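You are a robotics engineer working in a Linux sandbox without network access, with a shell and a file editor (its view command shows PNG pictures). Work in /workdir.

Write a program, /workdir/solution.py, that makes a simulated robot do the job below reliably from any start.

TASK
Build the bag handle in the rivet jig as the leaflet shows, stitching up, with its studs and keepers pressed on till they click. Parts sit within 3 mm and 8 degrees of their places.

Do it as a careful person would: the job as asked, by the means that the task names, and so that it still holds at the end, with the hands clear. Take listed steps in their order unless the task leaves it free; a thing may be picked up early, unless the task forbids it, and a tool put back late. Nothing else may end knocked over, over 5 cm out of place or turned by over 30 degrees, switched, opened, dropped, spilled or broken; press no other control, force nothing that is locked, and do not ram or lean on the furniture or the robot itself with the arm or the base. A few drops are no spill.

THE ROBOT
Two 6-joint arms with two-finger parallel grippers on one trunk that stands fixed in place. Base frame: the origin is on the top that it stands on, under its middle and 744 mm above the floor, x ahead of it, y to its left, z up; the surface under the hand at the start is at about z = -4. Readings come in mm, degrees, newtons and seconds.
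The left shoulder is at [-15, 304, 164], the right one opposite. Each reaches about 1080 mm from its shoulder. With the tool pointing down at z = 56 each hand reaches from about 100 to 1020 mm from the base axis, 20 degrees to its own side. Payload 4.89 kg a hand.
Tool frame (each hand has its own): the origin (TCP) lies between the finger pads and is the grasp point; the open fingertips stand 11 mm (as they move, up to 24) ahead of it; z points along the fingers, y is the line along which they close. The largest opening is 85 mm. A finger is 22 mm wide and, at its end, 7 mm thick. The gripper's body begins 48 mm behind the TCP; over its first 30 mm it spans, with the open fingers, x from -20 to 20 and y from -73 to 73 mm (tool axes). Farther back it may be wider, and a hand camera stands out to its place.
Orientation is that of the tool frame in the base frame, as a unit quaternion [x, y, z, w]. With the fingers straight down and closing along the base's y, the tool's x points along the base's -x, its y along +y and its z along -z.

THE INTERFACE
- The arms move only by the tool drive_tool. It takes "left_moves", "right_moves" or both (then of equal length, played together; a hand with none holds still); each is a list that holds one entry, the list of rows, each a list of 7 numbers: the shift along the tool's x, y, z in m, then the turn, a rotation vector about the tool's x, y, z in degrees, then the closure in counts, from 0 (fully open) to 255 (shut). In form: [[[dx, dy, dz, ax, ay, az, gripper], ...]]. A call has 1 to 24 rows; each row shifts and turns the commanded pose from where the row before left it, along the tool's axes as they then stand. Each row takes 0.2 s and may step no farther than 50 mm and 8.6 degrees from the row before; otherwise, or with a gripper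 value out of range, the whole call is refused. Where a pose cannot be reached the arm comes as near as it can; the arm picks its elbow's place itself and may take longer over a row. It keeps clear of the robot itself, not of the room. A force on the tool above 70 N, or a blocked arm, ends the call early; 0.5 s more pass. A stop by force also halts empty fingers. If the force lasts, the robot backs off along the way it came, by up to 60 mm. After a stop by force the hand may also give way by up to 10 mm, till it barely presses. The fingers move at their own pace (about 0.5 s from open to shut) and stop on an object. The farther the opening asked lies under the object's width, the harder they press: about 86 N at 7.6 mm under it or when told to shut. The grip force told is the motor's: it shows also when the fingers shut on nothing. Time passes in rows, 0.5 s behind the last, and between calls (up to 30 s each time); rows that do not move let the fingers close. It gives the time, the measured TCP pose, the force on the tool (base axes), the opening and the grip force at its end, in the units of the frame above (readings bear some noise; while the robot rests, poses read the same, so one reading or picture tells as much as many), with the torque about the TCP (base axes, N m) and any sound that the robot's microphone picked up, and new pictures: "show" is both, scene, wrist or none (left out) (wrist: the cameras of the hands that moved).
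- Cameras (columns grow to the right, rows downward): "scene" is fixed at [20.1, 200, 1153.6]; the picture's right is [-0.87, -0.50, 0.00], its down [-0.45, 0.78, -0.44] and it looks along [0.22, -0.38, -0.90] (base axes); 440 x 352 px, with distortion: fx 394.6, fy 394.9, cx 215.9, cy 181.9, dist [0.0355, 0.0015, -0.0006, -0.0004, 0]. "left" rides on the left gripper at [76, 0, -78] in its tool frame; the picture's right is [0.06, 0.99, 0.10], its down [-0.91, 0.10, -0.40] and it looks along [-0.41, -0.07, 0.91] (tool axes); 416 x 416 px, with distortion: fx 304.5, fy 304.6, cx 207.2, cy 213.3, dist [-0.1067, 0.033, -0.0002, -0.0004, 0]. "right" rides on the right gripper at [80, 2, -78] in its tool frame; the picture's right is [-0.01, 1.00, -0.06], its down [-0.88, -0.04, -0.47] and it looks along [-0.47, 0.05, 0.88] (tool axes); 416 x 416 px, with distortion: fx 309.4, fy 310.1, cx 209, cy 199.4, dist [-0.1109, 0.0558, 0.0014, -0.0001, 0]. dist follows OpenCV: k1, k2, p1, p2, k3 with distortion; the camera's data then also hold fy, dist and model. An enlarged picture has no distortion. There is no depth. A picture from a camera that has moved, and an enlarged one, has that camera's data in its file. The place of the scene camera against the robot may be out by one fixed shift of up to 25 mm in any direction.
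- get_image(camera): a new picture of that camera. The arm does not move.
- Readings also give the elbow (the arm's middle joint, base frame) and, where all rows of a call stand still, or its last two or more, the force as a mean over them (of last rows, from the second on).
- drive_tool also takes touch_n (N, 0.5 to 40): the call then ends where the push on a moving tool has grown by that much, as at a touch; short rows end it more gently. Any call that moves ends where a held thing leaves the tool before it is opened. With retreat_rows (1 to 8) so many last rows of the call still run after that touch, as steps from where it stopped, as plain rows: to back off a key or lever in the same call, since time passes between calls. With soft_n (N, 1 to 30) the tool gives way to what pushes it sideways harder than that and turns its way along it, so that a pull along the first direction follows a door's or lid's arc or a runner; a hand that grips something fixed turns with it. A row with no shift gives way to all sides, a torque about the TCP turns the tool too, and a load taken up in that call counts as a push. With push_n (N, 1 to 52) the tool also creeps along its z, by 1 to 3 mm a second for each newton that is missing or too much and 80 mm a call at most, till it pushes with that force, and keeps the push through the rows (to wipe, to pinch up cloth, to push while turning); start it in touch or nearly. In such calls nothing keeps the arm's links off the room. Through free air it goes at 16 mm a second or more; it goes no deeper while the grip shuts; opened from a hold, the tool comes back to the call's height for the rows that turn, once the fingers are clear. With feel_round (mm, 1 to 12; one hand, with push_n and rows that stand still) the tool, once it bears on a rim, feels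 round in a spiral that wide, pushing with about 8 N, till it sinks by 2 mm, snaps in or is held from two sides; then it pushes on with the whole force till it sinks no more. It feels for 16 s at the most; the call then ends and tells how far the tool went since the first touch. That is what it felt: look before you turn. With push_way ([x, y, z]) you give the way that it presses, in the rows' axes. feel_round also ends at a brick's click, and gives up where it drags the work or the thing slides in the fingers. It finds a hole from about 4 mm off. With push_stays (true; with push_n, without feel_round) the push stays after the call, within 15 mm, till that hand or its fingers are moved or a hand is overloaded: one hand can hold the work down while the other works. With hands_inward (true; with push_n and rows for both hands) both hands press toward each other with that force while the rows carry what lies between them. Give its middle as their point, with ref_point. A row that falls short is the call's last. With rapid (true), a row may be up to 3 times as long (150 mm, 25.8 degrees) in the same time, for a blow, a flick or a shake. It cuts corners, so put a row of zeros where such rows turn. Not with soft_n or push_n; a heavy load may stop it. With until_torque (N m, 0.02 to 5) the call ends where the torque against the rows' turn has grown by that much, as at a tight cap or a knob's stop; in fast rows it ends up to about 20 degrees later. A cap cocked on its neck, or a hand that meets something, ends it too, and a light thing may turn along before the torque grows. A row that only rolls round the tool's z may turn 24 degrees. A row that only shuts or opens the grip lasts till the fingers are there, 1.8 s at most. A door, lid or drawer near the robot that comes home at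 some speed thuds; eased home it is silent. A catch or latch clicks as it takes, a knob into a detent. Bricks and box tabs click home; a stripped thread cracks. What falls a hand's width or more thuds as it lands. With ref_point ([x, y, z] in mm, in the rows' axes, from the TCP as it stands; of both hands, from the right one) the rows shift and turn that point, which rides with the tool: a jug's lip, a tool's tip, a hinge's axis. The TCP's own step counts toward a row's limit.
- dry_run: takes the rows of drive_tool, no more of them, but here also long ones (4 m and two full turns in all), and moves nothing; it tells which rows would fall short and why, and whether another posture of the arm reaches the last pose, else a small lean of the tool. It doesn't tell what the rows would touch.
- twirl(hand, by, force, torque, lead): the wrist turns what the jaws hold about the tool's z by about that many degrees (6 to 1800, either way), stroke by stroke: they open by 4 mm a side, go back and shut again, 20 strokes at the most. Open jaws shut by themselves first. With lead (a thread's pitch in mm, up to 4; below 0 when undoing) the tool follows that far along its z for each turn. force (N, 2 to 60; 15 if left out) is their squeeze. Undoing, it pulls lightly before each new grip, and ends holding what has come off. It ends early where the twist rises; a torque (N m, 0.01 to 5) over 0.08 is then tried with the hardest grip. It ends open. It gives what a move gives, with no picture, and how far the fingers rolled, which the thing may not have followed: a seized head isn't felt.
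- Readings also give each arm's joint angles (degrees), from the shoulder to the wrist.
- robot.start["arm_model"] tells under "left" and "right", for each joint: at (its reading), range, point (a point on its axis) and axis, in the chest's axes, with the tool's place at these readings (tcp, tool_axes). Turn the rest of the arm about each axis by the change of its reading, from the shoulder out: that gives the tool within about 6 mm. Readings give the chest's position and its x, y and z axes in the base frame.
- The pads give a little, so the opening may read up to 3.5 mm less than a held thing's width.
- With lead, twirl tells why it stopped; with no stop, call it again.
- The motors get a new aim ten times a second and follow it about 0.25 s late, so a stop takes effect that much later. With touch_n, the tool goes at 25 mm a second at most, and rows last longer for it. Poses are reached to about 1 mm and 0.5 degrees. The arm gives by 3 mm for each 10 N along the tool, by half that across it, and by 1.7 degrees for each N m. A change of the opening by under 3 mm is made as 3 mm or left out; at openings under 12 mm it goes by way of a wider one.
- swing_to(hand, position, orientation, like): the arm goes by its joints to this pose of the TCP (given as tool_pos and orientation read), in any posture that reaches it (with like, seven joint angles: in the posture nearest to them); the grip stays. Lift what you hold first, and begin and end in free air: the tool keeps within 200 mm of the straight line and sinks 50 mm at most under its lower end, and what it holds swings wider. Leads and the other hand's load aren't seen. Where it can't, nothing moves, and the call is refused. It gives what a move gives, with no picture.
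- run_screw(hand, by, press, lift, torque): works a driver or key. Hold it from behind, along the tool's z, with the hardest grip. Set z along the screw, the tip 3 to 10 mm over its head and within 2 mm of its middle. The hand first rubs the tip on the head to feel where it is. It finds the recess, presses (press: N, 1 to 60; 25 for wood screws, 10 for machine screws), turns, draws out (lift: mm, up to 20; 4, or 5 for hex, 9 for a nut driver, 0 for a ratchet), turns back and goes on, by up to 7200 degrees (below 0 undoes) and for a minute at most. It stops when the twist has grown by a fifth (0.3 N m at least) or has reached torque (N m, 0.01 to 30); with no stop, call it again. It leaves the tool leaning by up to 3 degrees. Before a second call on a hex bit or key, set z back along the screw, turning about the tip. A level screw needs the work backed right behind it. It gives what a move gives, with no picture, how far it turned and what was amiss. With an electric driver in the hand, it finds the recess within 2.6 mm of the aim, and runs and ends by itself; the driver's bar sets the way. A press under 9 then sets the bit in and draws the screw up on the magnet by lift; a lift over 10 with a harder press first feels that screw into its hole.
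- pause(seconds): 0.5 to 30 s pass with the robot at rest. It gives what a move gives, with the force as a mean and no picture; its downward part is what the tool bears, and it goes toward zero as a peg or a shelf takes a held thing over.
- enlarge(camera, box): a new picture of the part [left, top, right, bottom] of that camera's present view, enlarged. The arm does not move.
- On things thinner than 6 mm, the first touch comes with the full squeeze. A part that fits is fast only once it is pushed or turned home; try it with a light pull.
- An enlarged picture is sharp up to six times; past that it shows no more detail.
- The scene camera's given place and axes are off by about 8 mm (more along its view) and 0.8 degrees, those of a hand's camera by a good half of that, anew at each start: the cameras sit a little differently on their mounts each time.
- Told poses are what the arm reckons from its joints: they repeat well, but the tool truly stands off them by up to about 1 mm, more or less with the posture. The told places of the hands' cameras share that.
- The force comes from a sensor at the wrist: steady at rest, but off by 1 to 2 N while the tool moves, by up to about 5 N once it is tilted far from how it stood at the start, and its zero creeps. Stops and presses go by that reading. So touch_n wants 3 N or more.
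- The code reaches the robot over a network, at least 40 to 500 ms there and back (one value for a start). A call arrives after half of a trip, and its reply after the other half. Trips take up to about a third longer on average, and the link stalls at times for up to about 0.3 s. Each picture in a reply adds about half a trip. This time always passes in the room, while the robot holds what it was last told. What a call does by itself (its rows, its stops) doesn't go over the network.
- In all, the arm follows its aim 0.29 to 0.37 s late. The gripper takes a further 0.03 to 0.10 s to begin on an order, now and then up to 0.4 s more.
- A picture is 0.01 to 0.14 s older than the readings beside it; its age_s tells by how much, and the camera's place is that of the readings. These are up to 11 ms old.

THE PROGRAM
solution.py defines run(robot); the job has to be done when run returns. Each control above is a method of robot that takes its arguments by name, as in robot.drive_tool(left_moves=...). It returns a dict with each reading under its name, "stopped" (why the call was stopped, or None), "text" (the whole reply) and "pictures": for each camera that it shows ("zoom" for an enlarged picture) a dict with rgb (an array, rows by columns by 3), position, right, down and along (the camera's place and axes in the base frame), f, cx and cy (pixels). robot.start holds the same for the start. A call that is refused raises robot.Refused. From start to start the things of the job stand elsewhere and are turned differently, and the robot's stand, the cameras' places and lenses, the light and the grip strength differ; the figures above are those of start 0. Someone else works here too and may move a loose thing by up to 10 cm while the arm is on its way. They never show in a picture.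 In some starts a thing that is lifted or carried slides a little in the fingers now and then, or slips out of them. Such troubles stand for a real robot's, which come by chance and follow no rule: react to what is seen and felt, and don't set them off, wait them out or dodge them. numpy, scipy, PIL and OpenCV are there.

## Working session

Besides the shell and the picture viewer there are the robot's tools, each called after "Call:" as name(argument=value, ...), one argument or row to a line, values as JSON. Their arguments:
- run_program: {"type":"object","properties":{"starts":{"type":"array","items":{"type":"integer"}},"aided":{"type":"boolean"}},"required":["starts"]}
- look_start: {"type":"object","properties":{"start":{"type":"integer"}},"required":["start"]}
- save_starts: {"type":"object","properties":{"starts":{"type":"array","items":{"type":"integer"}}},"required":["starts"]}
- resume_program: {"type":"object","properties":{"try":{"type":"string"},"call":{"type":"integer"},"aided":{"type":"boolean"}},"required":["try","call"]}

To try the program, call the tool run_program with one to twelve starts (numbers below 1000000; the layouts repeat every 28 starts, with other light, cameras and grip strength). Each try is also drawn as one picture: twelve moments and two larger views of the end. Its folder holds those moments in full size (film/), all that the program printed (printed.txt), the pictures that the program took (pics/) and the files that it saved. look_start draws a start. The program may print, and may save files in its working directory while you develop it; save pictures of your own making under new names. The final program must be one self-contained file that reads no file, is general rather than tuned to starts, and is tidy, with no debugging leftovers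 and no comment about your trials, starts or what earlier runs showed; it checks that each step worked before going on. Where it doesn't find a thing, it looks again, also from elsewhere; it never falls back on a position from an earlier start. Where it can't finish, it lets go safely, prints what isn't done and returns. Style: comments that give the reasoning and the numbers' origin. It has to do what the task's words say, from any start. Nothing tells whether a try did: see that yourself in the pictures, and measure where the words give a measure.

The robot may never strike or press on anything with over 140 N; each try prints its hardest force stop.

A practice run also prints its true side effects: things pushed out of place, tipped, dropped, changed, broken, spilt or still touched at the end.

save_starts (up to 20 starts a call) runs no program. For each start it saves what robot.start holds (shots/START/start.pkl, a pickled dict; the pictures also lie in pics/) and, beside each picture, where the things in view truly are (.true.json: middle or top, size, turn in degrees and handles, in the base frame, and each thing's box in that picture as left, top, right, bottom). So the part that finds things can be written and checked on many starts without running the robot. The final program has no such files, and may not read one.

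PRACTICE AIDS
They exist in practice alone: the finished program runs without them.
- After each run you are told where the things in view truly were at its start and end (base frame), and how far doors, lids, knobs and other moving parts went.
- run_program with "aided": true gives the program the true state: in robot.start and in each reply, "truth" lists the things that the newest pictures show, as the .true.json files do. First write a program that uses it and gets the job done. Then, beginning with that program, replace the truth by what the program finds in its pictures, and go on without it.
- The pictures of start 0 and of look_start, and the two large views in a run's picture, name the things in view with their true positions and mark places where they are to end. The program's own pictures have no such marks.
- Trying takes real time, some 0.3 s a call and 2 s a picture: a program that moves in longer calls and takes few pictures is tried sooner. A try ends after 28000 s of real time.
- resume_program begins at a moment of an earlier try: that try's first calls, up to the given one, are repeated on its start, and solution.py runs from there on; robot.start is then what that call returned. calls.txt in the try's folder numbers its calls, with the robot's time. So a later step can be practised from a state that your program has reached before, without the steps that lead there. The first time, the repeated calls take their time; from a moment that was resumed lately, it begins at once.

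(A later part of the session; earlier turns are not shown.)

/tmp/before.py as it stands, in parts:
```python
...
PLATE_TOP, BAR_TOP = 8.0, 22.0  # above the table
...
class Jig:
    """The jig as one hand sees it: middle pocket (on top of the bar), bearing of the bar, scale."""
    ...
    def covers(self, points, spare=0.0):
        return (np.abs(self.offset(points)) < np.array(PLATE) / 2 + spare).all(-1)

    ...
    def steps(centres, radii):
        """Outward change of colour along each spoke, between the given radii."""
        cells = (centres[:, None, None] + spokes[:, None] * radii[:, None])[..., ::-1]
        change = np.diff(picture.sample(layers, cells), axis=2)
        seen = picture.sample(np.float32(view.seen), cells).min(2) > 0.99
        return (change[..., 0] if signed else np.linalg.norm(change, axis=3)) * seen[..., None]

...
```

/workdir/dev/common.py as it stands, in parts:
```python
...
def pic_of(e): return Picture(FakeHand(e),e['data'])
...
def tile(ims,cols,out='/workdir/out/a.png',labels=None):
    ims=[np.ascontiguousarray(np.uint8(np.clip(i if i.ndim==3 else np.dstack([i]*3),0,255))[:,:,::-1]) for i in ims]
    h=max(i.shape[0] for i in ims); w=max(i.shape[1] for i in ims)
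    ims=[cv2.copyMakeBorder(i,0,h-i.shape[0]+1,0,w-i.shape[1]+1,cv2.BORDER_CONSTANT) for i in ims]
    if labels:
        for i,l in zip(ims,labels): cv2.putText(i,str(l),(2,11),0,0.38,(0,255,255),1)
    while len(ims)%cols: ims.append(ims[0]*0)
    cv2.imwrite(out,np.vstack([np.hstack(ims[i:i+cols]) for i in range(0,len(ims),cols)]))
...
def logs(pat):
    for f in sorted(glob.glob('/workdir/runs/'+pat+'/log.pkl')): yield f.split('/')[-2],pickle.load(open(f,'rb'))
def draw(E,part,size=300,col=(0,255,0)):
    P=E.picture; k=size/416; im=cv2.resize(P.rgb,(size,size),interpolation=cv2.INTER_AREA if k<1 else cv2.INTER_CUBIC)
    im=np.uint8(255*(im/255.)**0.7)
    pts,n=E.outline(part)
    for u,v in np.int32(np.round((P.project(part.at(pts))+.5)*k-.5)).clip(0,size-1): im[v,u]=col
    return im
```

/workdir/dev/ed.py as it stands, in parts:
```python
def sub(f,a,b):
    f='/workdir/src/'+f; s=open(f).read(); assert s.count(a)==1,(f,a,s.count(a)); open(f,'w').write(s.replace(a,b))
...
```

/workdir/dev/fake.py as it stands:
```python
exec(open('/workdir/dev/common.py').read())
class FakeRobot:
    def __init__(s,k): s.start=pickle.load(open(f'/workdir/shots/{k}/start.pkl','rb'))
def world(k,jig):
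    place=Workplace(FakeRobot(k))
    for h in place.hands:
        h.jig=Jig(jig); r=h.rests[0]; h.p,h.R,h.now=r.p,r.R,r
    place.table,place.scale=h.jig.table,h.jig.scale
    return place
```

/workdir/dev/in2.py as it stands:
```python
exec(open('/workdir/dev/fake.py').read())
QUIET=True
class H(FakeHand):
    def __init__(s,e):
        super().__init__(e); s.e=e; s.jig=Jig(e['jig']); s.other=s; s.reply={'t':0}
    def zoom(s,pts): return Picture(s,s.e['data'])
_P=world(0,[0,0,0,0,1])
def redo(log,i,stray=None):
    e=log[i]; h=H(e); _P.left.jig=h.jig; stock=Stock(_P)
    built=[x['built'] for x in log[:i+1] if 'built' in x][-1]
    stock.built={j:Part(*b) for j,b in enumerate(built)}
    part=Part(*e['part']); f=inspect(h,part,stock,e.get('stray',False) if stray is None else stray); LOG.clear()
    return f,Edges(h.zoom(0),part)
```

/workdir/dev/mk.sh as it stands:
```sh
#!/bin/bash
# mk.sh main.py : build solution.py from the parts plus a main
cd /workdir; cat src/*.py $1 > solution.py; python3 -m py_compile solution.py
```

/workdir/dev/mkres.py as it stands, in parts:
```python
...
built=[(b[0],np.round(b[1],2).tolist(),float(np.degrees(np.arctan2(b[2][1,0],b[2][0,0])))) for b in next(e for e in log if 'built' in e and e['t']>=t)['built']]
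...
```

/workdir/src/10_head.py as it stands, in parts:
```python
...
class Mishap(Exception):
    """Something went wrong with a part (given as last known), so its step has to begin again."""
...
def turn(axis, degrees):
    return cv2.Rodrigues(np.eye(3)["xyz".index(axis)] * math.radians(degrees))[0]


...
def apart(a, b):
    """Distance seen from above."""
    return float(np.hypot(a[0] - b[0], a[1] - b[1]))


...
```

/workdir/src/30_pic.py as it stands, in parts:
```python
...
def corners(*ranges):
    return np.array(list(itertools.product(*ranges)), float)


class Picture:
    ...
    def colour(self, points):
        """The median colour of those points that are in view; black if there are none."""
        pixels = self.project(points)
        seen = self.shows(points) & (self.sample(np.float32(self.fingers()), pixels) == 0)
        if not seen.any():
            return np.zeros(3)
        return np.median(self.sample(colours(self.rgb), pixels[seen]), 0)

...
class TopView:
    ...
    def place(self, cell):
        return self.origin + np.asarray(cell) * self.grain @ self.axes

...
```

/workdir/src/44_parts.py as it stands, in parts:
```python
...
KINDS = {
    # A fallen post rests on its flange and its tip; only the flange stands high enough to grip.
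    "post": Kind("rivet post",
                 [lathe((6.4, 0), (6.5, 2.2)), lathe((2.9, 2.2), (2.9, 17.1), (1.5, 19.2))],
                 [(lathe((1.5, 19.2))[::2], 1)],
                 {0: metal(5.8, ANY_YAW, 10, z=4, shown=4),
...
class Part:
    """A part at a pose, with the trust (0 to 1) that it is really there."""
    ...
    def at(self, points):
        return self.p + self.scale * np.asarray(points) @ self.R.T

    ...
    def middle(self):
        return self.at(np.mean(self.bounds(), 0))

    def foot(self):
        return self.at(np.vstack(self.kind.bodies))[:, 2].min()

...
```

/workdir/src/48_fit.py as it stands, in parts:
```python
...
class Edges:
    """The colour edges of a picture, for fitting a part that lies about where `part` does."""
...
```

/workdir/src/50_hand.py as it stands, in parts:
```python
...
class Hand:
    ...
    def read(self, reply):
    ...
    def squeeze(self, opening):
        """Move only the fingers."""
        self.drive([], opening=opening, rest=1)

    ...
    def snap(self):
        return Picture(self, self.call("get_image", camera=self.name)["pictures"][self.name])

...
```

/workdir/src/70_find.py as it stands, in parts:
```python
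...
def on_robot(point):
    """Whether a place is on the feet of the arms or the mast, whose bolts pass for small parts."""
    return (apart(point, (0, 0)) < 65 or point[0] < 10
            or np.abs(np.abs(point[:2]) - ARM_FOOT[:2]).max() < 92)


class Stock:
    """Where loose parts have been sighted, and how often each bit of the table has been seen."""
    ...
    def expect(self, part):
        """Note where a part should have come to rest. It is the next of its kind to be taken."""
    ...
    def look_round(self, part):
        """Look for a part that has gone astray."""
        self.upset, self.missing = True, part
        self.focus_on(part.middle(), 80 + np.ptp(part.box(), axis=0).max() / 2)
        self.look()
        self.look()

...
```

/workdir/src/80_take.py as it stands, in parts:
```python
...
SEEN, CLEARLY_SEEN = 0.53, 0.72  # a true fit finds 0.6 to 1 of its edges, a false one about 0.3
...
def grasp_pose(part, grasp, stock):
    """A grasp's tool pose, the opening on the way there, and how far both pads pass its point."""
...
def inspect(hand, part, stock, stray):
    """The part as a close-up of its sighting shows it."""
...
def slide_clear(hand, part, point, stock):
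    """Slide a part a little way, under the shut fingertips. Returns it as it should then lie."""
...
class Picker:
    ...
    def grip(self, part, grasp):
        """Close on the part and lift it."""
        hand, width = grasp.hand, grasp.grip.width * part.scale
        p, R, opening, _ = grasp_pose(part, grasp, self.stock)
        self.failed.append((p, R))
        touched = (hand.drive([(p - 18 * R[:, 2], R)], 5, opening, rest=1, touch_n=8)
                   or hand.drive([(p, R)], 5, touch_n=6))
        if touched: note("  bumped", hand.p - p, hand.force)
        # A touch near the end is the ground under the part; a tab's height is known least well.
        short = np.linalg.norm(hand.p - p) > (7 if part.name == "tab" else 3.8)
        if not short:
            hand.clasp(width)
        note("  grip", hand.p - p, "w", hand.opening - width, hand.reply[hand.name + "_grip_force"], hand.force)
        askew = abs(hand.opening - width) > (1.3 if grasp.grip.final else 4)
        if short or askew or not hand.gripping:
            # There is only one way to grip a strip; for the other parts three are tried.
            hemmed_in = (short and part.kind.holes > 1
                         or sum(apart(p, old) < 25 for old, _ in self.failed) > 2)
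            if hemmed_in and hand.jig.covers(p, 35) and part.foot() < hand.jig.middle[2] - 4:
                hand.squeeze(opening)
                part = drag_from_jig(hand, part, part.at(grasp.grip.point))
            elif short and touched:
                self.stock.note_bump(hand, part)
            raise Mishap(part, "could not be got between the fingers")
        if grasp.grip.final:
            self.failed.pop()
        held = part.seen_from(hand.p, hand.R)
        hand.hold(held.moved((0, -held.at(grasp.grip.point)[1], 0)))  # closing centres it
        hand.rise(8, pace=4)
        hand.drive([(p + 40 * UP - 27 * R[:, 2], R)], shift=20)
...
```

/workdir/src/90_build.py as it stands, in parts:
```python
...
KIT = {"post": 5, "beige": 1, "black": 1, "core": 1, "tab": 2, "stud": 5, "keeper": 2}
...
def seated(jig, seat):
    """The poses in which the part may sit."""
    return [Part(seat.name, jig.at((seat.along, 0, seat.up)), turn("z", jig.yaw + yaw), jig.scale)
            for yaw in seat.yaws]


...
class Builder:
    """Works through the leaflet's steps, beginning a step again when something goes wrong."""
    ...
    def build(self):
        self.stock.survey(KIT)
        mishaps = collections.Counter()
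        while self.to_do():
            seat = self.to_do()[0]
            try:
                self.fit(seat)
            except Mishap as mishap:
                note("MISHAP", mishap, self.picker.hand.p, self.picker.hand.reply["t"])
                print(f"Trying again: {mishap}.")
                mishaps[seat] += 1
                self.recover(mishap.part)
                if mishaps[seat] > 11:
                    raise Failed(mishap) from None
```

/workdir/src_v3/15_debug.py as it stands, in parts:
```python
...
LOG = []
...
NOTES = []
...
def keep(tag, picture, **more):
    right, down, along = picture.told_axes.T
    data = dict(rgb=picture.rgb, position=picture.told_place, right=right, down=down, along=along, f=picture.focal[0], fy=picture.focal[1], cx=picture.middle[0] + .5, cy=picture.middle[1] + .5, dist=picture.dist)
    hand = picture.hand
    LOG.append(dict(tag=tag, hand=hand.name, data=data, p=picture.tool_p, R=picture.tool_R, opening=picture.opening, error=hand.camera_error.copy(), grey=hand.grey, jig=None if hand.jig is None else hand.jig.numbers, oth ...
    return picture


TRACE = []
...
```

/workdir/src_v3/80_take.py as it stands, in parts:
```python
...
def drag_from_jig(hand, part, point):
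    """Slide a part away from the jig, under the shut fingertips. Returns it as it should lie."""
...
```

```bash
cd /workdir && grep -n "PLATE_TOP\|BAR_TOP\|POCKET_DEPTH" src/42_jig.py; cat dev/ed.py; cat src/50_hand.py
```

```text
7:PLATE_TOP, BAR_TOP = 8.0, 22.0  # above the table
9:POCKET_RADIUS, POCKET_DEPTH = 7.0, 3.0
21:        self.table = self.middle[2] - BAR_TOP * self.scale
46:        return [self.at(corners((-x, x), (-y, y), (-BAR_TOP, PLATE_TOP - BAR_TOP))),
47:                self.at(corners((-170, 170), (-12.5, 12.5), (PLATE_TOP - BAR_TOP, 0)))]
def sub(f,a,b):
    f='/workdir/src/'+f; s=open(f).read(); assert s.count(a)==1,(f,a,s.count(a)); open(f,'w').write(s.replace(a,b))
def cut(f,a,b,new):
    f='/workdir/src/'+f; s=open(f).read(); assert s.count(a)==1,(f,a,s.count(a)); i=s.index(a); j=s.index(b,i) if b else len(s); open(f,'w').write(s[:i]+new+s[j:])
# ---------------------------------------------------------------------------------------------
# Moving a hand
# ---------------------------------------------------------------------------------------------
WIDE_OPEN = 85.0
HOLDING, FIRM = 4.0, 11.0  # grip forces: free fingers read under 2 N, a sound grip over 11 N
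ROW_SHIFT, ROW_TURN, ROWS_PER_CALL = 45.0, 8.0, 24  # a little under the interface's limits
ROOMY = 36.0  # from this clearance of the ball model on, the robot never refuses a pose
TIGHT = 8.0  # and below this one a pose is not even asked for
OVER_LEAFLET = 335.0  # TCP height that clears the leaflet (at most 290 mm tall) wherever it is
# Where an idle arm waits (swing, reach, wrist height): folded over its foot or, to let the other
# hand at a part beside that foot, drawn up slim with its shoulder turned away.
RESTS = [(25, 300, OVER_LEAFLET + TOOL_LENGTH),
         *((swing, 200, 860) for swing in (0, 60, -60, 100, -100, 140, -140))]


@functools.lru_cache
def gripper_balls(opening):
    """The gripper's body (first seven balls), fingers, cable plug and camera, in the tool frame."""
    half, tip = opening / 2, fingertip(opening)
    finger = np.array([[0, half + 4, tip - 12, 12], [0, half + 10, tip - 40, 16],
                       [0, 38 + half / 3, -55, 22]])
    return np.vstack([rods(((0, 0, -250), (0, 0, -85), 40, 7)), finger, finger * (1, -1, 1, 1),
                      [[-35, 0, -88, 20], [80, 0, -85, 24]]])


class Hand:
    """One arm with its gripper and camera."""

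    def __init__(self, robot, name):
        self.robot, self.name, self.sign = robot, name, 1 if name == "left" else -1
        self.other = None
        self.jig = None
        self.hold(None)
        self.snapped = False  # whether the microphone has heard a part snap on
        self.camera_error = np.zeros(6)
        self.grey = None  # the colour in which its camera shows the jig's steel bar
        self.asked_opening = WIDE_OPEN
        self.slack = 0.0  # how much farther than usual its jaws have to close for a sound grip
        self.read(robot.start)
        self.obstacles = []  # convex bodies, each as the equations of its faces
        self.blocked = []  # places at which the hand has met something unforeseen
        self.knocks = 0  # how many of its last ways, in a row, have ended like that
        self.visited = []  # the poses from which it has set out since it last rested
        self.lens = robot.start["pictures"][name]
        first = Picture(self, self.lens)
        self.camera_place = self.R.T @ (first.told_place - self.p)
        self.camera_axes = self.R.T @ first.told_axes
        self.rests = [Posture(self.sign, [*rest, 0, 90, 0]) for rest in RESTS]
        for rest in self.rests:
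            rest.body = self.body(rest)

    def call(self, control, **arguments):
        reply = getattr(self.robot, control)(**arguments)
        TRUTH[0] = reply.get("truth")
        self.snapped |= "snap" in (reply.get("heard") or "")
        return reply

    def read(self, reply):
        self.reply = reply
        self.p = np.array(reply[self.name + "_tool_pos"], float)
        self.R = Rotation.from_quat(reply[self.name + "_orientation"]).as_matrix()
        self.opening = reply[self.name + "_width"]
        self.grip_force = reply[self.name + "_grip_force"]
        self.gripping = self.grip_force > HOLDING and self.opening > 2
        self.now = self.posture(self.p, self.R)
        self.now.body = self.body(self.now)

    def hold(self, part):
        """Note what the fingers hold, as a part in the tool frame."""
        self.held, self.load = part, part.balls() if part else np.zeros((0, 4))

    # -- clearance

    def fence(self, obstacles):
        """Keep off these bodies from now on, and give up the rests to which they bar the way."""
        self.obstacles = obstacles
        self.rests[2:] = [rest for rest in self.rests[2:] if all(
            self.clearance(posture, None) >= ROOMY
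            for posture in self.leg(self.rests[1].numbers, rest.numbers))]

    def balls(self, posture, opening=None):
        """Balls round the wrist, gripper, camera and load."""
        tool = np.vstack([gripper_balls(round(opening or self.opening)), self.load])
        tool[:, :3] = tool[:, :3] @ posture.R.T + posture.p
        return np.vstack([tool, posture.outer])

    def posture(self, p, R):
        return Posture.of(self.sign, p, R)

    def body(self, posture, opening=None):
        return np.vstack([posture.inner, posture.middle, self.balls(posture, opening)])

    def clearance(self, posture, other, opening=None):
        """Least distance from itself, the obstacles and the other arm (in a posture, if given)."""
        if not posture.valid or any(np.linalg.norm(posture.p - p) < 40 for p in self.blocked):
            return -np.inf
        hand = self.balls(posture, opening)
        arm = np.vstack([hand, posture.middle])
        # The mast and the obstacles are drawn generously, so they need less room.
        gaps = [gap(hand, posture.inner), gap(hand[7:-9], posture.middle), gap(arm, MAST) + 20]
        for faces in self.obstacles:
            outside = (arm[:, :3] @ faces[:, :3].T + faces[:, 3]).max(1)
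            gaps.append((outside - arm[:, 3]).min() + 10)
        if other:
            gaps.append(gap(np.vstack([arm, posture.inner]), other.body))
        return min(gaps)

    def at_ease(self, posture, other):
        return self.clearance(posture, other) > ROOMY and self.lowest(posture) > TRAVEL_FLOOR

    def can_descend(self, height):
        """Whether the hand points down and has the room to go straight down to that height."""
        way = np.linspace(self.p, at_height(self.p, height), 12)
        return self.R[2, 2] < -0.4 and all(
            self.clearance(self.posture(p, self.R), self.other.now) > 0 for p in way)

    # -- paths

    def leg(self, start, end):
        """Postures from one set of numbers to another, some 25 mm or 7 degrees apart."""
        change = end - start
        arc = np.radians(change[0]) * np.hypot(max(start[1], end[1]), WRIST_SIDE)
        count = int(max(np.linalg.norm([arc, *change[1:3]]) / 25, np.abs(change[3:]).sum() / 7)) + 1
        return (Posture(self.sign, start + change * (i + 1) / count) for i in range(count))

    def route(self, p, R):
        """Poses that lead to (p, R) through free air, or None: direct, lifted or drawn in."""
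        start, end, other = self.now, self.posture(p, R), self.other.now
        if self.clearance(end, other) < TIGHT:
            return None
        need = min(ROOMY, max(self.clearance(start, other), 0), self.clearance(end, other)) - 3
        floor = min(TRAVEL_FLOOR, self.lowest(start), self.lowest(end)) - 3
        a, b = start.numbers, end.numbers
        top = max(a[2], b[2]) + 20

        def via(numbers, height, reach=None, swing=None):
            return np.r_[swing or numbers[0], reach or numbers[1], height, numbers[3:]]

        def detours():
            yield []
            yield [via((a + b) / 2, top + 20)]
            yield [via(a, top), via(b, top)]
            for height, reach in [*itertools.product((top, 450, 620), (380, 300, 480)), (800, 200)]:
                yield [via((a + b) / 2, height, reach)]
                for swing in (None, (a[0] + b[0]) / 2, -25):  # where the wrist does its turning
                    yield [via(a, height, reach, swing), via(b, height, reach, swing)]
                yield [via(a, height), via(a, height, reach), via(b, height, reach), via(b, height)]

        for detour in detours():
            stops, path = [a, *detour, b], []
            for posture in itertools.chain(*map(self.leg, stops, stops[1:])):
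                leaving_limit = not (start.valid or posture.valid) and len(path) < 4
                if self.lowest(posture) < floor \
                        or self.clearance(posture, other) < need and not leaving_limit:
                    break
                path.append((posture.p, posture.R))
            else:
                return path
        return None

    def lowest(self, posture):
        balls = self.balls(posture)
        return (balls[:, 2] - balls[:, 3]).min()

    def rows(self, poses, shift=ROW_SHIFT, swing=ROW_TURN):
        """The interface's rows from the present pose through the given ones."""
        rows, p, R = [], self.p, self.R
        for index, (next_p, next_R) in enumerate(poses):
            if index + 1 < len(poses) and np.linalg.norm(poses[index + 1][0] - p) < shift \
                    and angle_between(R, poses[index + 1][1]) < swing:
                continue
            spin = Rotation.from_matrix(R.T @ next_R).as_rotvec(degrees=True)
            count = int(max(np.linalg.norm(next_p - p) / shift, np.linalg.norm(spin) / swing)) + 1
            for _ in range(count):
                rows.append((np.r_[R.T @ (next_p - p) / 1000, spin] / count).tolist())
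                R = R @ Rotation.from_rotvec(spin / count, degrees=True).as_matrix()
            p = next_p
        return rows

    def feasible(self, poses, last=()):
        """Whether the robot itself agrees to the poses (thinned to fit one call) and `last`."""
        picks = np.unique(np.linspace(0, len(poses) - 1, 20 - len(last)).round().astype(int))
        rows, p, R = [], self.p, self.R
        for next_p, next_R in [poses[i] for i in picks] + list(last):
            spin = Rotation.from_matrix(R.T @ next_R).as_rotvec(degrees=True)
            rows.append([*map(float, np.r_[R.T @ (next_p - p) / 1000, spin]), 128.0])
            p, R = next_p, next_R
        try:
            verdict = self.call("dry_run", **{self.name + "_moves": [rows]})["text"]
        except self.robot.Refused:  # a way too long to be checked
            return False
        if "fall short" in verdict: note("  dry", len(rows), verdict[:150].replace("\n", " "))
        return "fall short" not in verdict

    # -- moves

    def drive(self, poses, shift=ROW_SHIFT, opening=None, rest=0, **options):
        """Go through the poses, then stand for `rest` rows. Returns why it stopped, or None."""
        if opening is not None:
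            self.asked_opening = opening
        counts = float(np.clip(255 * (1 - self.asked_opening / WIDE_OPEN), 0, 255))
        rows = [row + [counts] for row in self.rows(poses, shift) + [[0.0] * 6] * rest]
        for first in range(0, len(rows), ROWS_PER_CALL):
            moves = {self.name + "_moves": [rows[first:first + ROWS_PER_CALL]]}
            self.read(self.call("drive_tool", **moves, **options))
            odd(self, moves, options)
            if self.held and not self.gripping:
                lost = self.held.moved(self.p, self.R)
                self.hold(None)
                raise Mishap(lost, "slipped out of the fingers")
            if self.reply["stopped"]:
                break
        return self.reply["stopped"]

    def travel(self, p, R, opening=None, then=()):
        """Go to a pose through free air, if there is a way and the poses `then` can follow."""
        if self.knocks > 2:
            raise Failed(f"the {self.name} arm keeps meeting something that was not seen")
        path = self.route(p, R)
        if path is None or not self.feasible(path, then):
            note("  no way", self.name, p, "route" if path is None else "dry run")
            return False
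        path.insert(0, (self.p, self.R))
        self.visited.append(path[0])
        pace = ROW_SHIFT / (1.8 if self.held else 1)  # as one would carry a small loose thing
        care = dict(touch_n=15) if self.knocks else {}  # after a knock the hand feels its way
        stopped = self.drive(path[1:], pace, opening, rest=1, **care)
        self.knocks = self.knocks + 1 if stopped else 0
        if stopped or np.linalg.norm(self.p - p) > 8: note("travel off", self.name, stopped, self.p - p)
        if stopped:  # back along the way that is known to be free
            reached = np.argmin([np.linalg.norm(self.p - place) for place, _ in path])
            met = self.p
            self.drive(path[reached::-1], ROW_SHIFT / 4, rest=1)
            if np.linalg.norm(self.p - met) > 60:
                self.blocked.append(met)
        return not stopped and np.linalg.norm(self.p - p) < 15

    def go_to_any(self, poses, room=ROOMY, opening=None):
        """Go to the first of the poses that has the room and a way to it."""
        return any(self.clearance(self.posture(p, R), self.other.now, opening) >= room
                   and self.travel(p, R, opening) for p, R in poses)

    def go_to_rest(self, rest):
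        there = (np.linalg.norm(self.p - rest.p) < 20 and angle_between(self.R, rest.R) < 10
                 or gap(rest.body, self.other.now.body) >= ROOMY and self.travel(rest.p, rest.R))
        if there:
            self.visited = []
        return there

    def withdraw(self):
        """Go to the first rest; out of a cramped corner, by the way that led into it."""
        return self.go_to_rest(self.rests[0]) or any(
            self.travel(p + max(TRAVEL_FLOOR - self.lowest(self.posture(p, R)), 0) * UP, R)
            and self.go_to_rest(self.rests[0]) for p, R in self.visited[:-6:-1])

    def park(self, rest=None):
        """Go to a rest. If the arms are in each other's way, they withdraw in turn."""
        rest = rest or self.rests[0]
        return rest is self.now or self.go_to_rest(rest) or any(
            hand.withdraw() and self.go_to_rest(rest) for hand in (self.other, self, self.other))

    def trouble(self, poses, opening=None):
        """How awkward the poses are (0: not at all), and where the other arm had best be."""
        postures = [self.posture(p, R) for p, R in poses]
        own = min(self.clearance(posture, None, opening) for posture in postures)
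        if own < TIGHT:
            return np.inf, None
        body, options = np.vstack([self.body(posture, opening) for posture in postures]), []
        for bother, rest in zip([0, 5, *range(12, 30)], [self.other.now, *self.other.rests]):
            room = min(own, gap(body, rest.body))
            squeeze = 2 * max(ROOMY + 4 - room, 0) if room >= TIGHT else np.inf
            options.append((bother + squeeze, rest))
            if room >= min(own, ROOMY + 4):
                break
        cost, rest = min(options, key=lambda option: option[0])
        # Keep the wrist's last joint near its middle, and spare it needless turning.
        roll, present = postures[0].numbers[5], self.now.numbers[5]
        return cost + abs(roll - present) / 40 + abs(roll) / 60 + max(abs(roll) - 150, 0), rest

    def squeeze(self, opening):
        """Move only the fingers."""
        self.drive([], opening=opening, rest=1)

    def clasp(self, width):
        """Grip with about 20 N: a harder grip would squeeze a thin post out of the fingertips."""
        while True:
            self.squeeze(width - min(3, 0.35 * width) - self.slack)
            empty = self.opening < self.asked_opening + 1.5
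            if self.grip_force > FIRM or empty or self.slack > 1.5:
                return
            self.slack += 0.4
            self.squeeze(self.opening + 4)  # the jaws make no move of less than 3 mm

    def press(self, force, rows, **options):
        """Bear straight down, however the hand leans."""
        self.drive([], rest=rows, push_n=force, push_way=(-UP @ self.R).tolist(), **options)

    def rise(self, height, pace=ROW_SHIFT):
        return self.drive([(self.p + height * UP, self.R)], shift=pace)

    def back_off(self, distance, pace):
        """Draw the fingers back along their own length."""
        return self.drive([(self.p - distance * self.R[:, 2], self.R)], shift=pace)

    # -- camera

    def preview(self, p=None, R=None):
        """The geometry of the picture that the camera would take from a pose."""
        p, R = self.p if p is None else p, self.R if R is None else R
        right, down, along = (R @ self.camera_axes).T
        picture = Picture(self, dict(self.lens, position=p + R @ self.camera_place,
                                     right=right, down=down, along=along))
        picture.tool_p, picture.tool_R = p, R
        return picture

    def snap(self):
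        return Picture(self, self.call("get_image", camera=self.name)["pictures"][self.name])

    def zoom(self, points):
        """An enlarged picture of the square round the points, six times at the most."""
        pixels, size = self.preview().project(points), self.lens["rgb"].shape[0]
        low, high = pixels.min(0).clip(0, size), pixels.max(0).clip(0, size)
        side = int(np.clip((high - low).max(), size / 6, size))
        left, top = map(int, ((low + high - side) / 2).clip(0, size - side))
        reply = self.call("enlarge", camera=self.name, box=[left, top, left + side, top + side])
        return Picture(self, reply["pictures"]["zoom"])

    def camera_at(self, place, R):
        """The TCP position that brings the camera to a place."""
        return np.asarray(place, float) - R @ self.camera_place
```

```bash
cd /workdir && cat > /tmp/e6.py <<'EOF'
exec(open('/workdir/dev/ed.py').read())
sub('80_take.py','''        p, R, opening, _ = grasp_pose(part, grasp, self.stock)
        self.failed.append((p, R))
''','''        p, R, opening, _ = grasp_pose(part, grasp, self.stock)
        point = part.at(grasp.grip.point)
        slidable = part.foot() < hand.jig.table + PLATE_TOP + 5 and not on_robot(point)
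        if part.propped and slidable:
            raise Mishap(slide_clear(hand, part, point, self.stock), "leaned against something")
        self.failed.append((p, R))
''')
sub('80_take.py','''            hemmed_in = (short and part.kind.holes > 1
                         or sum(apart(p, old) < 25 for old, _ in self.failed) > 2)
            if hemmed_in and hand.jig.covers(p, 35) and part.foot() < hand.jig.middle[2] - 4:
                hand.squeeze(opening)
                part = drag_from_jig(hand, part, part.at(grasp.grip.point))
''','''            hemmed_in = (short and part.kind.holes > 1 and hand.jig.covers(point, 35)
                         or sum(apart(p, old) < 25 for old, _ in self.failed) > 2)
            if hemmed_in and slidable:
                hand.squeeze(opening)
                part = slide_clear(hand, part, point, self.stock)
''')
sub('90_build.py','mishaps[seat] > 11','mishaps[seat] > 15')
EOF
python3 /tmp/e6.py
cat > dev/main_c.py <<'EOF'
_run = run
def _stop(self):
    for hand in self.picker.place.hands:
        keep("survey", hand.snap(), built=[])
Builder.build = _stop
def run(robot):
    global QUIET
    QUIET = True
    try:
        _run(robot)
    finally:
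        pickle.dump(LOG, open('log.pkl', 'wb')); pickle.dump(TRACE, open('trace.pkl', 'wb')); open('notes.txt', 'w').write('\n'.join(NOTES) + '\n')
EOF
cat > dev/prop1.py <<'EOF'
exec(open('/workdir/dev/in2.py').read())
log=pickle.load(open('/workdir/runs/053_start257/log.pkl','rb'))
notes=open('/workdir/runs/053_start257/notes.txt').read()
cal={}
for n,e,j in re.findall(r'^calib (\w+) \d+ \d+ \[(.*?)\] \[(.*?)\]',notes,re.M):
    last=[x for x in log if x['hand']==n and x['tag']!='survey'][-1]
    cal[n]=dict(last,error=np.array(e.split(),float),jig=np.array(j.split(),float))
    P=pic_of(cal[n]); J=Jig(cal[n]['jig'])
    cal[n]['grey']=P.colour(J.at(corners((-90,-30,30,90),(-6,0,6),[0])))
    print(n,cal[n]['grey'],log[-1]['grey'])
def entry(k):
    d=json.load(open(f'/workdir/runs/052_start257/pics/{k}_zoom.json')); d['rgb']=cv2.imread(f'/workdir/runs/052_start257/pics/{k}_zoom.png')[...,::-1].copy()
    out=[]
    for n,c in cal.items():
        A=c['R'].T@np.c_[c['data']['right'],c['data']['down'],c['data']['along']]; q=c['R'].T@(c['data']['position']-c['p'])
        R=np.c_[d['right'],d['down'],d['along']]@A.T; p=np.array(d['position'])-R@q
        out.append((abs(R[2,1]),dict(c,data=d,p=p,R=R,opening=40)))
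    return min(out,key=lambda o:o[0])[1]
ims=[];lab=[]
for k in (691,698,704,731,795,818,823,826,829,987,1003,1006,1021):
    e=entry(k); h=H(e); _P.left.jig=h.jig; stock=Stock(_P)
    part=Part('tab',np.array([304,-238,h.jig.table+18.]),turn('z',-111+180*int(sys.argv[1])+7),h.jig.scale)
    t=time.time(); f=inspect(h,part,stock,True)
    print(k,e['hand'],f.p,round(f.yaw),'roll',round(np.degrees(np.arcsin(f.R[2,1]))),'pitch',round(np.degrees(np.arcsin(f.R[2,0]))),'foot',round(f.foot()-h.jig.table,1),round(f.trust,2),round(time.time()-t,1))
    ims.append(draw(Edges(h.zoom(0),part),f)); lab.append(k)
tile(ims,5,labels=lab)
EOF
python3 dev/prop1.py 1
```

```text
left [5.07 0.19 0.06] [5.07 0.16 0.05]
right [5.06 0.1  0.  ] [5.07 0.16 0.05]
691 right [ 306.05 -219.22    7.41] -118 roll -34 pitch 3 foot -0.5 0.89 7.6
698 right [ 306.05 -219.02    7.13] -118 roll -34 pitch 3 foot -0.7 0.88 7.8
704 right [ 306.72 -218.08    4.89] -116 roll -32 pitch 2 foot -2.0 0.9 7.5
731 right [ 306.19 -218.92    7.05] -118 roll -34 pitch 3 foot -0.8 0.89 7.3
795 right [ 306.04 -218.95    8.74] -118 roll -35 pitch 3 foot 0.8 0.86 7.6
818 left [ 309.85 -221.43    7.53] -116 roll -35 pitch 4 foot -0.6 0.88 7.2
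823 left [ 308.66 -214.75   12.24] -116 roll -36 pitch 3 foot 4.2 0.86 7.5
826 right [ 310.13 -221.19    7.59] -116 roll -35 pitch 3 foot -0.4 0.89 7.9
829 right [ 309.83 -221.71    8.  ] -116 roll -35 pitch 3 foot -0.0 0.88 7.7
987 right [ 309.98 -221.1     7.17] -116 roll -35 pitch 3 foot -0.9 0.89 7.8
1003 right [ 314.5  -222.29    7.88] -112 roll 0 pitch 10 foot 4.3 0.56 7.2
1006 right [ 314.8  -221.02   11.04] -111 roll 0 pitch 1 foot 11.0 0.55 7.0
1021 right [ 314.59 -223.8     5.55] -114 roll -21 pitch 3 foot 0.3 0.64 7.6
```

View /workdir/out/a.png

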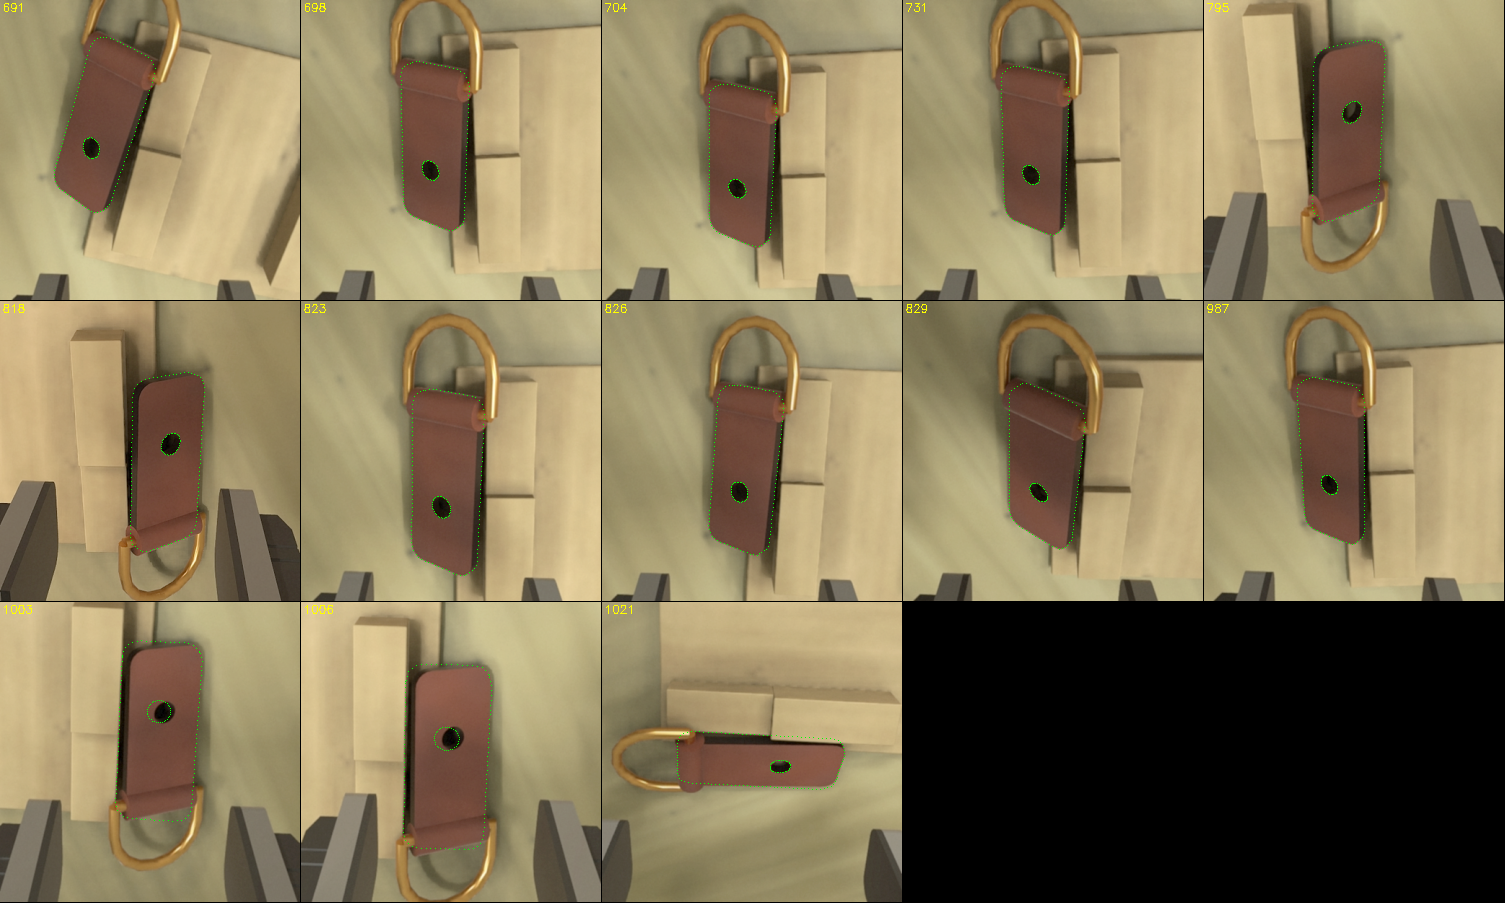

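```bash
cd /workdir && cat > dev/prop2.py <<'EOF'
exec(open('/workdir/dev/in2.py').read())
ims=[];lab=[];n=0
for run,log in logs(sys.argv[1]):
    for i,e in enumerate(log):
        if e['tag']=='hover' and e.get('grey') is not None and 'built' in e and KINDS[e['part'][0]].holes and 'fit' in e and (e.get('stray') or e['fit'][4]<0.72):
            f,E=redo(log,i); o=Part(*e['fit']); n+=1
            if f.propped and f.trust>SEEN or (o.trust>SEEN)!=(f.trust>SEEN) or o.trust>SEEN and np.linalg.norm(o.p-f.p)>3:
                print(run,i,f.name,'old',o.p,round(o.trust,2),round(o.slant),'new',f.p,round(f.trust,2),'roll',round(np.degrees(np.arcsin(f.R[2,1]))),'foot',round(f.foot()-Jig(e['jig']).table,1),flush=True)
                ims.append(draw(E,f)); lab.append(f'{run} {i}')
print(n)
if ims: tile(ims[:20],5,out=sys.argv[2],labels=lab)
EOF
ls runs | cut -c1-3 | uniq -c | tail -22 | tr '\n' ' '; (timeout 560 python3 dev/prop2.py '04[0-4]*' out/a.png > /tmp/p1.txt 2>&1 & timeout 560 python3 dev/prop2.py '0[45][5-9,1]*' out/b.png > /tmp/p2.txt 2>&1; wait); cat /tmp/p1.txt /tmp/p2.txt
```

```text
      1 032      12 033       6 034       4 035       4 036       2 037       4 038       4 039       6 040       1 041       1 042       8 043       1 044       1 045       8 046       8 047       8 048       8 049       1 050      10 051      12 052       1 053 37
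048_start227 55 beige old [381.7  191.65  12.89] 0.36 17 new [394.8  185.58  27.96] 0.66 roll 0 foot 2.5
048_start230 87 black old [344.43 441.09  16.93] 0.0 0 new [356.57 455.07  18.36] 0.96 roll -1 foot 17.8
048_start230 88 black old [314.97 454.18  -2.57] 0.0 0 new [356.73 455.4   18.35] 0.98 roll 0 foot 17.9
048_start230 93 black old [356.75 455.4   17.35] 0.0 0 new [356.75 455.4   17.35] 0.94 roll 0 foot 17.7
048_start230 99 black old [315.94 458.32  -1.65] 0.0 0 new [356.66 455.12  18.36] 0.97 roll 1 foot 18.1
048_start230 126 black old [325.78 440.01  -3.23] 0.0 0 new [357.02 455.32  17.69] 0.96 roll 1 foot 17.6
86
```

```bash
cd /workdir && python3 - <<'EOF'
exec(open('/workdir/dev/common.py').read())
d='/workdir/runs/053_start257'
log=pickle.load(open(d+'/log.pkl','rb')); notes=open(d+'/notes.txt').read()
if not any(e['hand']=='right' and e['grey'] is not None for e in log):
    n,e,j=re.findall(r'^calib (\w+) \d+ \d+ \[(.*?)\] \[(.*?)\]',notes,re.M)[1]
    jig=np.array(j.split(),float); jig[4]=log[-1]['jig'][4]
    log.append(dict(log[-1],hand='right',error=np.array(e.split(),float),jig=jig,grey=np.array([5.06,0.08,0.0])))
    pickle.dump(log,open(d+'/log.pkl','wb'))
print(log[-1]['jig'],log[-2]['jig'])
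EOF
cat > dev/x_257.py <<'EOF'
def go(builder):
    s = builder.stock
    for seat in builder.steps[:8]:
        s.built[seat] = seated(s.jig, seat)[0]
        KIT[seat.name] -= 1
    tab = Part("tab", np.array([290, -222, s.jig.table + 18]), turn("z", -113), s.jig.scale)
    builder.picker.vacated = [tab]
    builder.picker.hand = builder.picker.place.hands[1]
    s.look_round(tab)
    s.expect(tab)
    builder.build()
EOF
python3 dev/mkres.py 053_start257 0 dev/x_257.py && dev/mk.sh dev/main_r.py; sed -n '622,650p' runs/052_start257/calls.txt | tr '\n' ';'; ls runs/052_start257/pics | grep -E '^6[2-9].*png' | tr '\n' ' '
```

```text
[279.88 113.74  22.    93.71   1.01] [279.65 113.6   21.94  93.79   1.01]
622 1117.5 s drive_tool;623 1119.1 s drive_tool;624 1120.4 s drive_tool;625 1121.9 s drive_tool;626 1123.6 s drive_tool;627 1124.0 s dry_run;628 1126.5 s drive_tool;629 1131.5 s drive_tool;630 1132.8 s drive_tool;631 1134.5 s drive_tool;632 1134.8 s dry_run;633 1138.6 s drive_tool;634 1138.8 s enlarge;635 1143.2 s dry_run;636 1147.0 s drive_tool;637 1147.3 s get_image;638 1148.2 s dry_run;639 1151.4 s drive_tool;640 1151.8 s enlarge;641 1156.3 s dry_run;642 1160.7 s drive_tool;643 1161.0 s get_image;644 1162.1 s dry_run;645 1166.4 s drive_tool;646 1166.7 s enlarge;647 1170.7 s dry_run;648 1173.4 s drive_tool;649 1173.7 s get_image;650 1174.9 s dry_run;622_zoom.png 625_zoom.png 632_zoom.png 635_zoom.png 647_left.png 650_left.png 653_zoom.png 656_zoom.png 661_zoom.png 671_right.png 674_right.png 677_zoom.png 691_zoom.png 695_right.png 698_zoom.png Traceback (most recent call last):
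  File "/workdir/dev/mkres.py", line 10, in <module>
    call=[int(l.split()[0]) for l in open(d+'/calls.txt') if l[0].isdigit() and float(l.split()[1])<=t+0.05][-1]
         ~~~~~~~~~~~~~~~~~~~~~~~~~~~~~~~~~~~~~~~~~~~~~~~~~~~~~~~~~~~~~~~~~~~~~~~~~~~~~~~~~~~~~~~~~~~~~~~~~~~^^^^
IndexError: list index out of range
```

```bash
cd /workdir && python3 - <<'EOF'
import glob,os
d='runs/052_start257'
P=sorted([os.path.basename(f) for f in glob.glob(d+'/pics/*.png')],key=lambda f:int(f.split('_')[0]))[3:]
C=[l.split() for l in open(d+'/calls.txt') if l[0].isdigit() and l.split()[3] in('get_image','enlarge')]
print(len(P),len(C))
for p,c in zip(P,C):
    if 610<int(p.split('_')[0])<700: print(p,c)
EOF
tail -3 runs/053_start257/calls.txt; python3 -c "
import pickle; print([ (e['t']) for e in pickle.load(open('runs/053_start257/log.pkl','rb')) if 'built' in e])"
```

```text
302 302
612_zoom.png ['557', '998.6', 's', 'enlarge']
615_zoom.png ['560', '1002.6', 's', 'enlarge']
622_zoom.png ['567', '1012.3', 's', 'enlarge']
625_zoom.png ['570', '1016.2', 's', 'enlarge']
632_zoom.png ['577', '1026.6', 's', 'enlarge']
635_zoom.png ['580', '1029.5', 's', 'enlarge']
647_left.png ['591', '1046.8', 's', 'get_image']
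650_left.png ['594', '1051.9', 's', 'get_image']
653_zoom.png ['597', '1055.5', 's', 'enlarge']
656_zoom.png ['600', '1061.6', 's', 'enlarge']
661_zoom.png ['605', '1077.0', 's', 'enlarge']
671_right.png ['614', '1099.0', 's', 'get_image']
674_right.png ['617', '1103.2', 's', 'get_image']
677_zoom.png ['620', '1109.5', 's', 'enlarge']
691_zoom.png ['634', '1138.8', 's', 'enlarge']
695_right.png ['637', '1147.3', 's', 'get_image']
698_zoom.png ['640', '1151.8', 's', 'enlarge']
77 108.5 s get_image
78 109.0 s dry_run
79 113.1 s drive_tool
[68.5, 68.5]
```

```bash
cd /workdir && python3 - <<'EOF'
exec(open('/workdir/dev/common.py').read())
L='612_zoom 625_zoom 632_zoom 635_zoom 647_left 650_left 653_zoom 656_zoom 661_zoom 671_right 674_right 677_zoom'.split()
tile([cv2.resize(cv2.imread(f'runs/052_start257/pics/{l}.png')[...,::-1],(220,220),interpolation=cv2.INTER_AREA) for l in L],6,labels=L)
EOF
```

```text
(no output)
```

View /workdir/out/a.png

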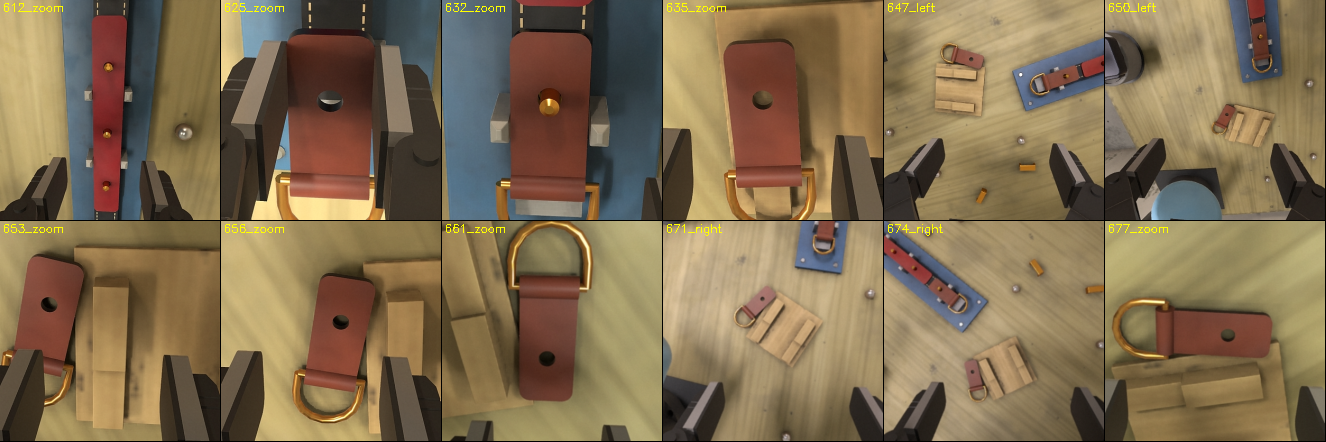

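```bash
cd /workdir && python3 dev/mkres.py 053_start257 68 dev/x_257.py && dev/mk.sh dev/main_r.py; tail -25 solution.py
```

```text
call 48 built 0
    s.expect(tab)
    builder.build()

def run(robot):
    global QUIET
    QUIET = True
    robot.start["pictures"] = {n: robot.get_image(camera=n)["pictures"][n] for n in ("left", "right")}
    place = Workplace(robot)
    for hand in place.hands:
        e, g, j = {'left': ([-0.0147, 3.4248, -2.7687, -0.5037, 0.2957, 0.0215], [5.068399906158447, 0.16459999978542328, 0.049800001084804535], [279.6528, 113.6003, 21.9417, 93.7933, 1.0074]), 'right': ([-3.81, -2.71, -0.71, -0.34, 0.31, -0.36], [5.06, 0.08, 0.0], [279.88, 113.74, 22.0, 93.71, 1.0074])}[hand.name]
        hand.camera_error, hand.grey, hand.jig, hand.asked_opening = np.array(e), np.array(g), Jig(j), hand.opening
    place.side_border = lambda side, outward: [*-outward, {'left': 763.64, 'right': 617.04}[side.hand.name]]
    place.fence(np.array([539.83, 165.54, 8.9, 415.13]), [hand.preview() for hand in place.hands])
    place.table, place.scale = hand.jig.table, hand.jig.scale
    builder = Builder(place, ('black', 'beige'))
    for seat, (name, p, yaw) in zip(builder.steps, []):
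        builder.stock.built[seat] = Part(name, np.array(p), turn("z", yaw), place.scale)
        KIT[name] -= 1
    try:
        go(builder)
        print("done", round(builder.picker.hand.reply["t"]))
    except Failed as reason:
        print("FAILED", reason)
    finally:
        pickle.dump(LOG, open('log.pkl', 'wb')); pickle.dump(TRACE, open('trace.pkl', 'wb')); open('notes.txt', 'w').write('\n'.join(NOTES) + '\n')
```

Call:
resume_program(
  try="052_start257",
  call=637,
)

```text
start 257: the program ran to its end; ended at 1829 s after 341 calls; force stops 0; side effects: none; picture: runs/054_start257/film.png
truly, at the start (base frame, mm): stitched black top strip middle [373.0, 496.0, 19.0], turned 31.0 degrees; red core strip middle [358.0, 553.0, 19.0], turned -161.0 degrees; beige lining strip middle [397.0, 437.0, 19.0], turned 26.0 degrees; brown ring tab middle [229.0, -189.0, 18.0], turned -111.0 degrees; brown ring tab middle [287.0, -228.0, 18.0], turned -99.0 degrees; brass rivet post middle [437.0, 8.0, 9.0], turned 117.0 degrees; brass rivet post middle [425.0, -153.0, 9.0], turned -34.0 degrees; brass keeper middle [447.0, -109.0, 5.0], turned -14.0 degrees; brass keeper middle [493.0, -224.0, 5.0], turned -131.0 degrees; silver dome stud middle [388.0, -108.0, 6.0], turned -90.0 degrees; silver dome stud middle [424.0, 79.0, 6.0], turned -63.0 degrees; silver dome stud middle [301.0, -376.0, 6.0], turned -149.0 degrees; silver dome stud middle [419.0, -304.0, 6.0], turned -129.0 degrees; leaflet middle [636.0, 183.0, 131.0], turned -80.0 degrees; leather rest middle [376.0, 497.0, 8.0], turned -68.0 degrees
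truly, at the end (base frame, mm): stitched black top strip middle [279.0, 115.0, 23.0], turned -86.0 degrees; red core strip middle [279.0, 115.0, 26.0], turned 94.0 degrees; beige lining strip middle [279.0, 115.0, 30.0], turned -86.0 degrees; brown ring tab middle [269.0, 256.0, 26.0], turned 94.0 degrees; brown ring tab middle [289.0, -26.0, 26.0], turned -86.0 degrees; brass rivet post middle [276.0, 169.0, 28.0], turned -79.0 degrees; brass rivet post middle [279.0, 114.0, 28.0], turned 178.0 degrees; brass rivet post middle [272.0, 235.0, 28.0], turned 137.0 degrees; brass rivet post middle [283.0, 59.0, 28.0], turned -2.0 degrees; brass keeper middle [285.0, 27.0, 29.0], turned 94.0 degrees; brass keeper middle [274.0, 202.0, 29.0], turned -86.0 degrees; silver dome stud middle [279.0, 114.0, 39.0], turned -75.0 degrees; silver dome stud middle [287.0, -7.0, 39.0], turned -150.0 degrees; silver dome stud middle [276.0, 169.0, 39.0], turned -70.0 degrees; silver dome stud middle [272.0, 235.0, 39.0], turned 86.0 degrees; leather rest middle [378.0, 497.0, 8.0], turned -67.0 degrees
Trying again: the ring tab leaned against something.
Trying again: the ring tab could not be got between the fingers.
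Trying again: the beige strip slipped out of the fingers.
done 1829
```

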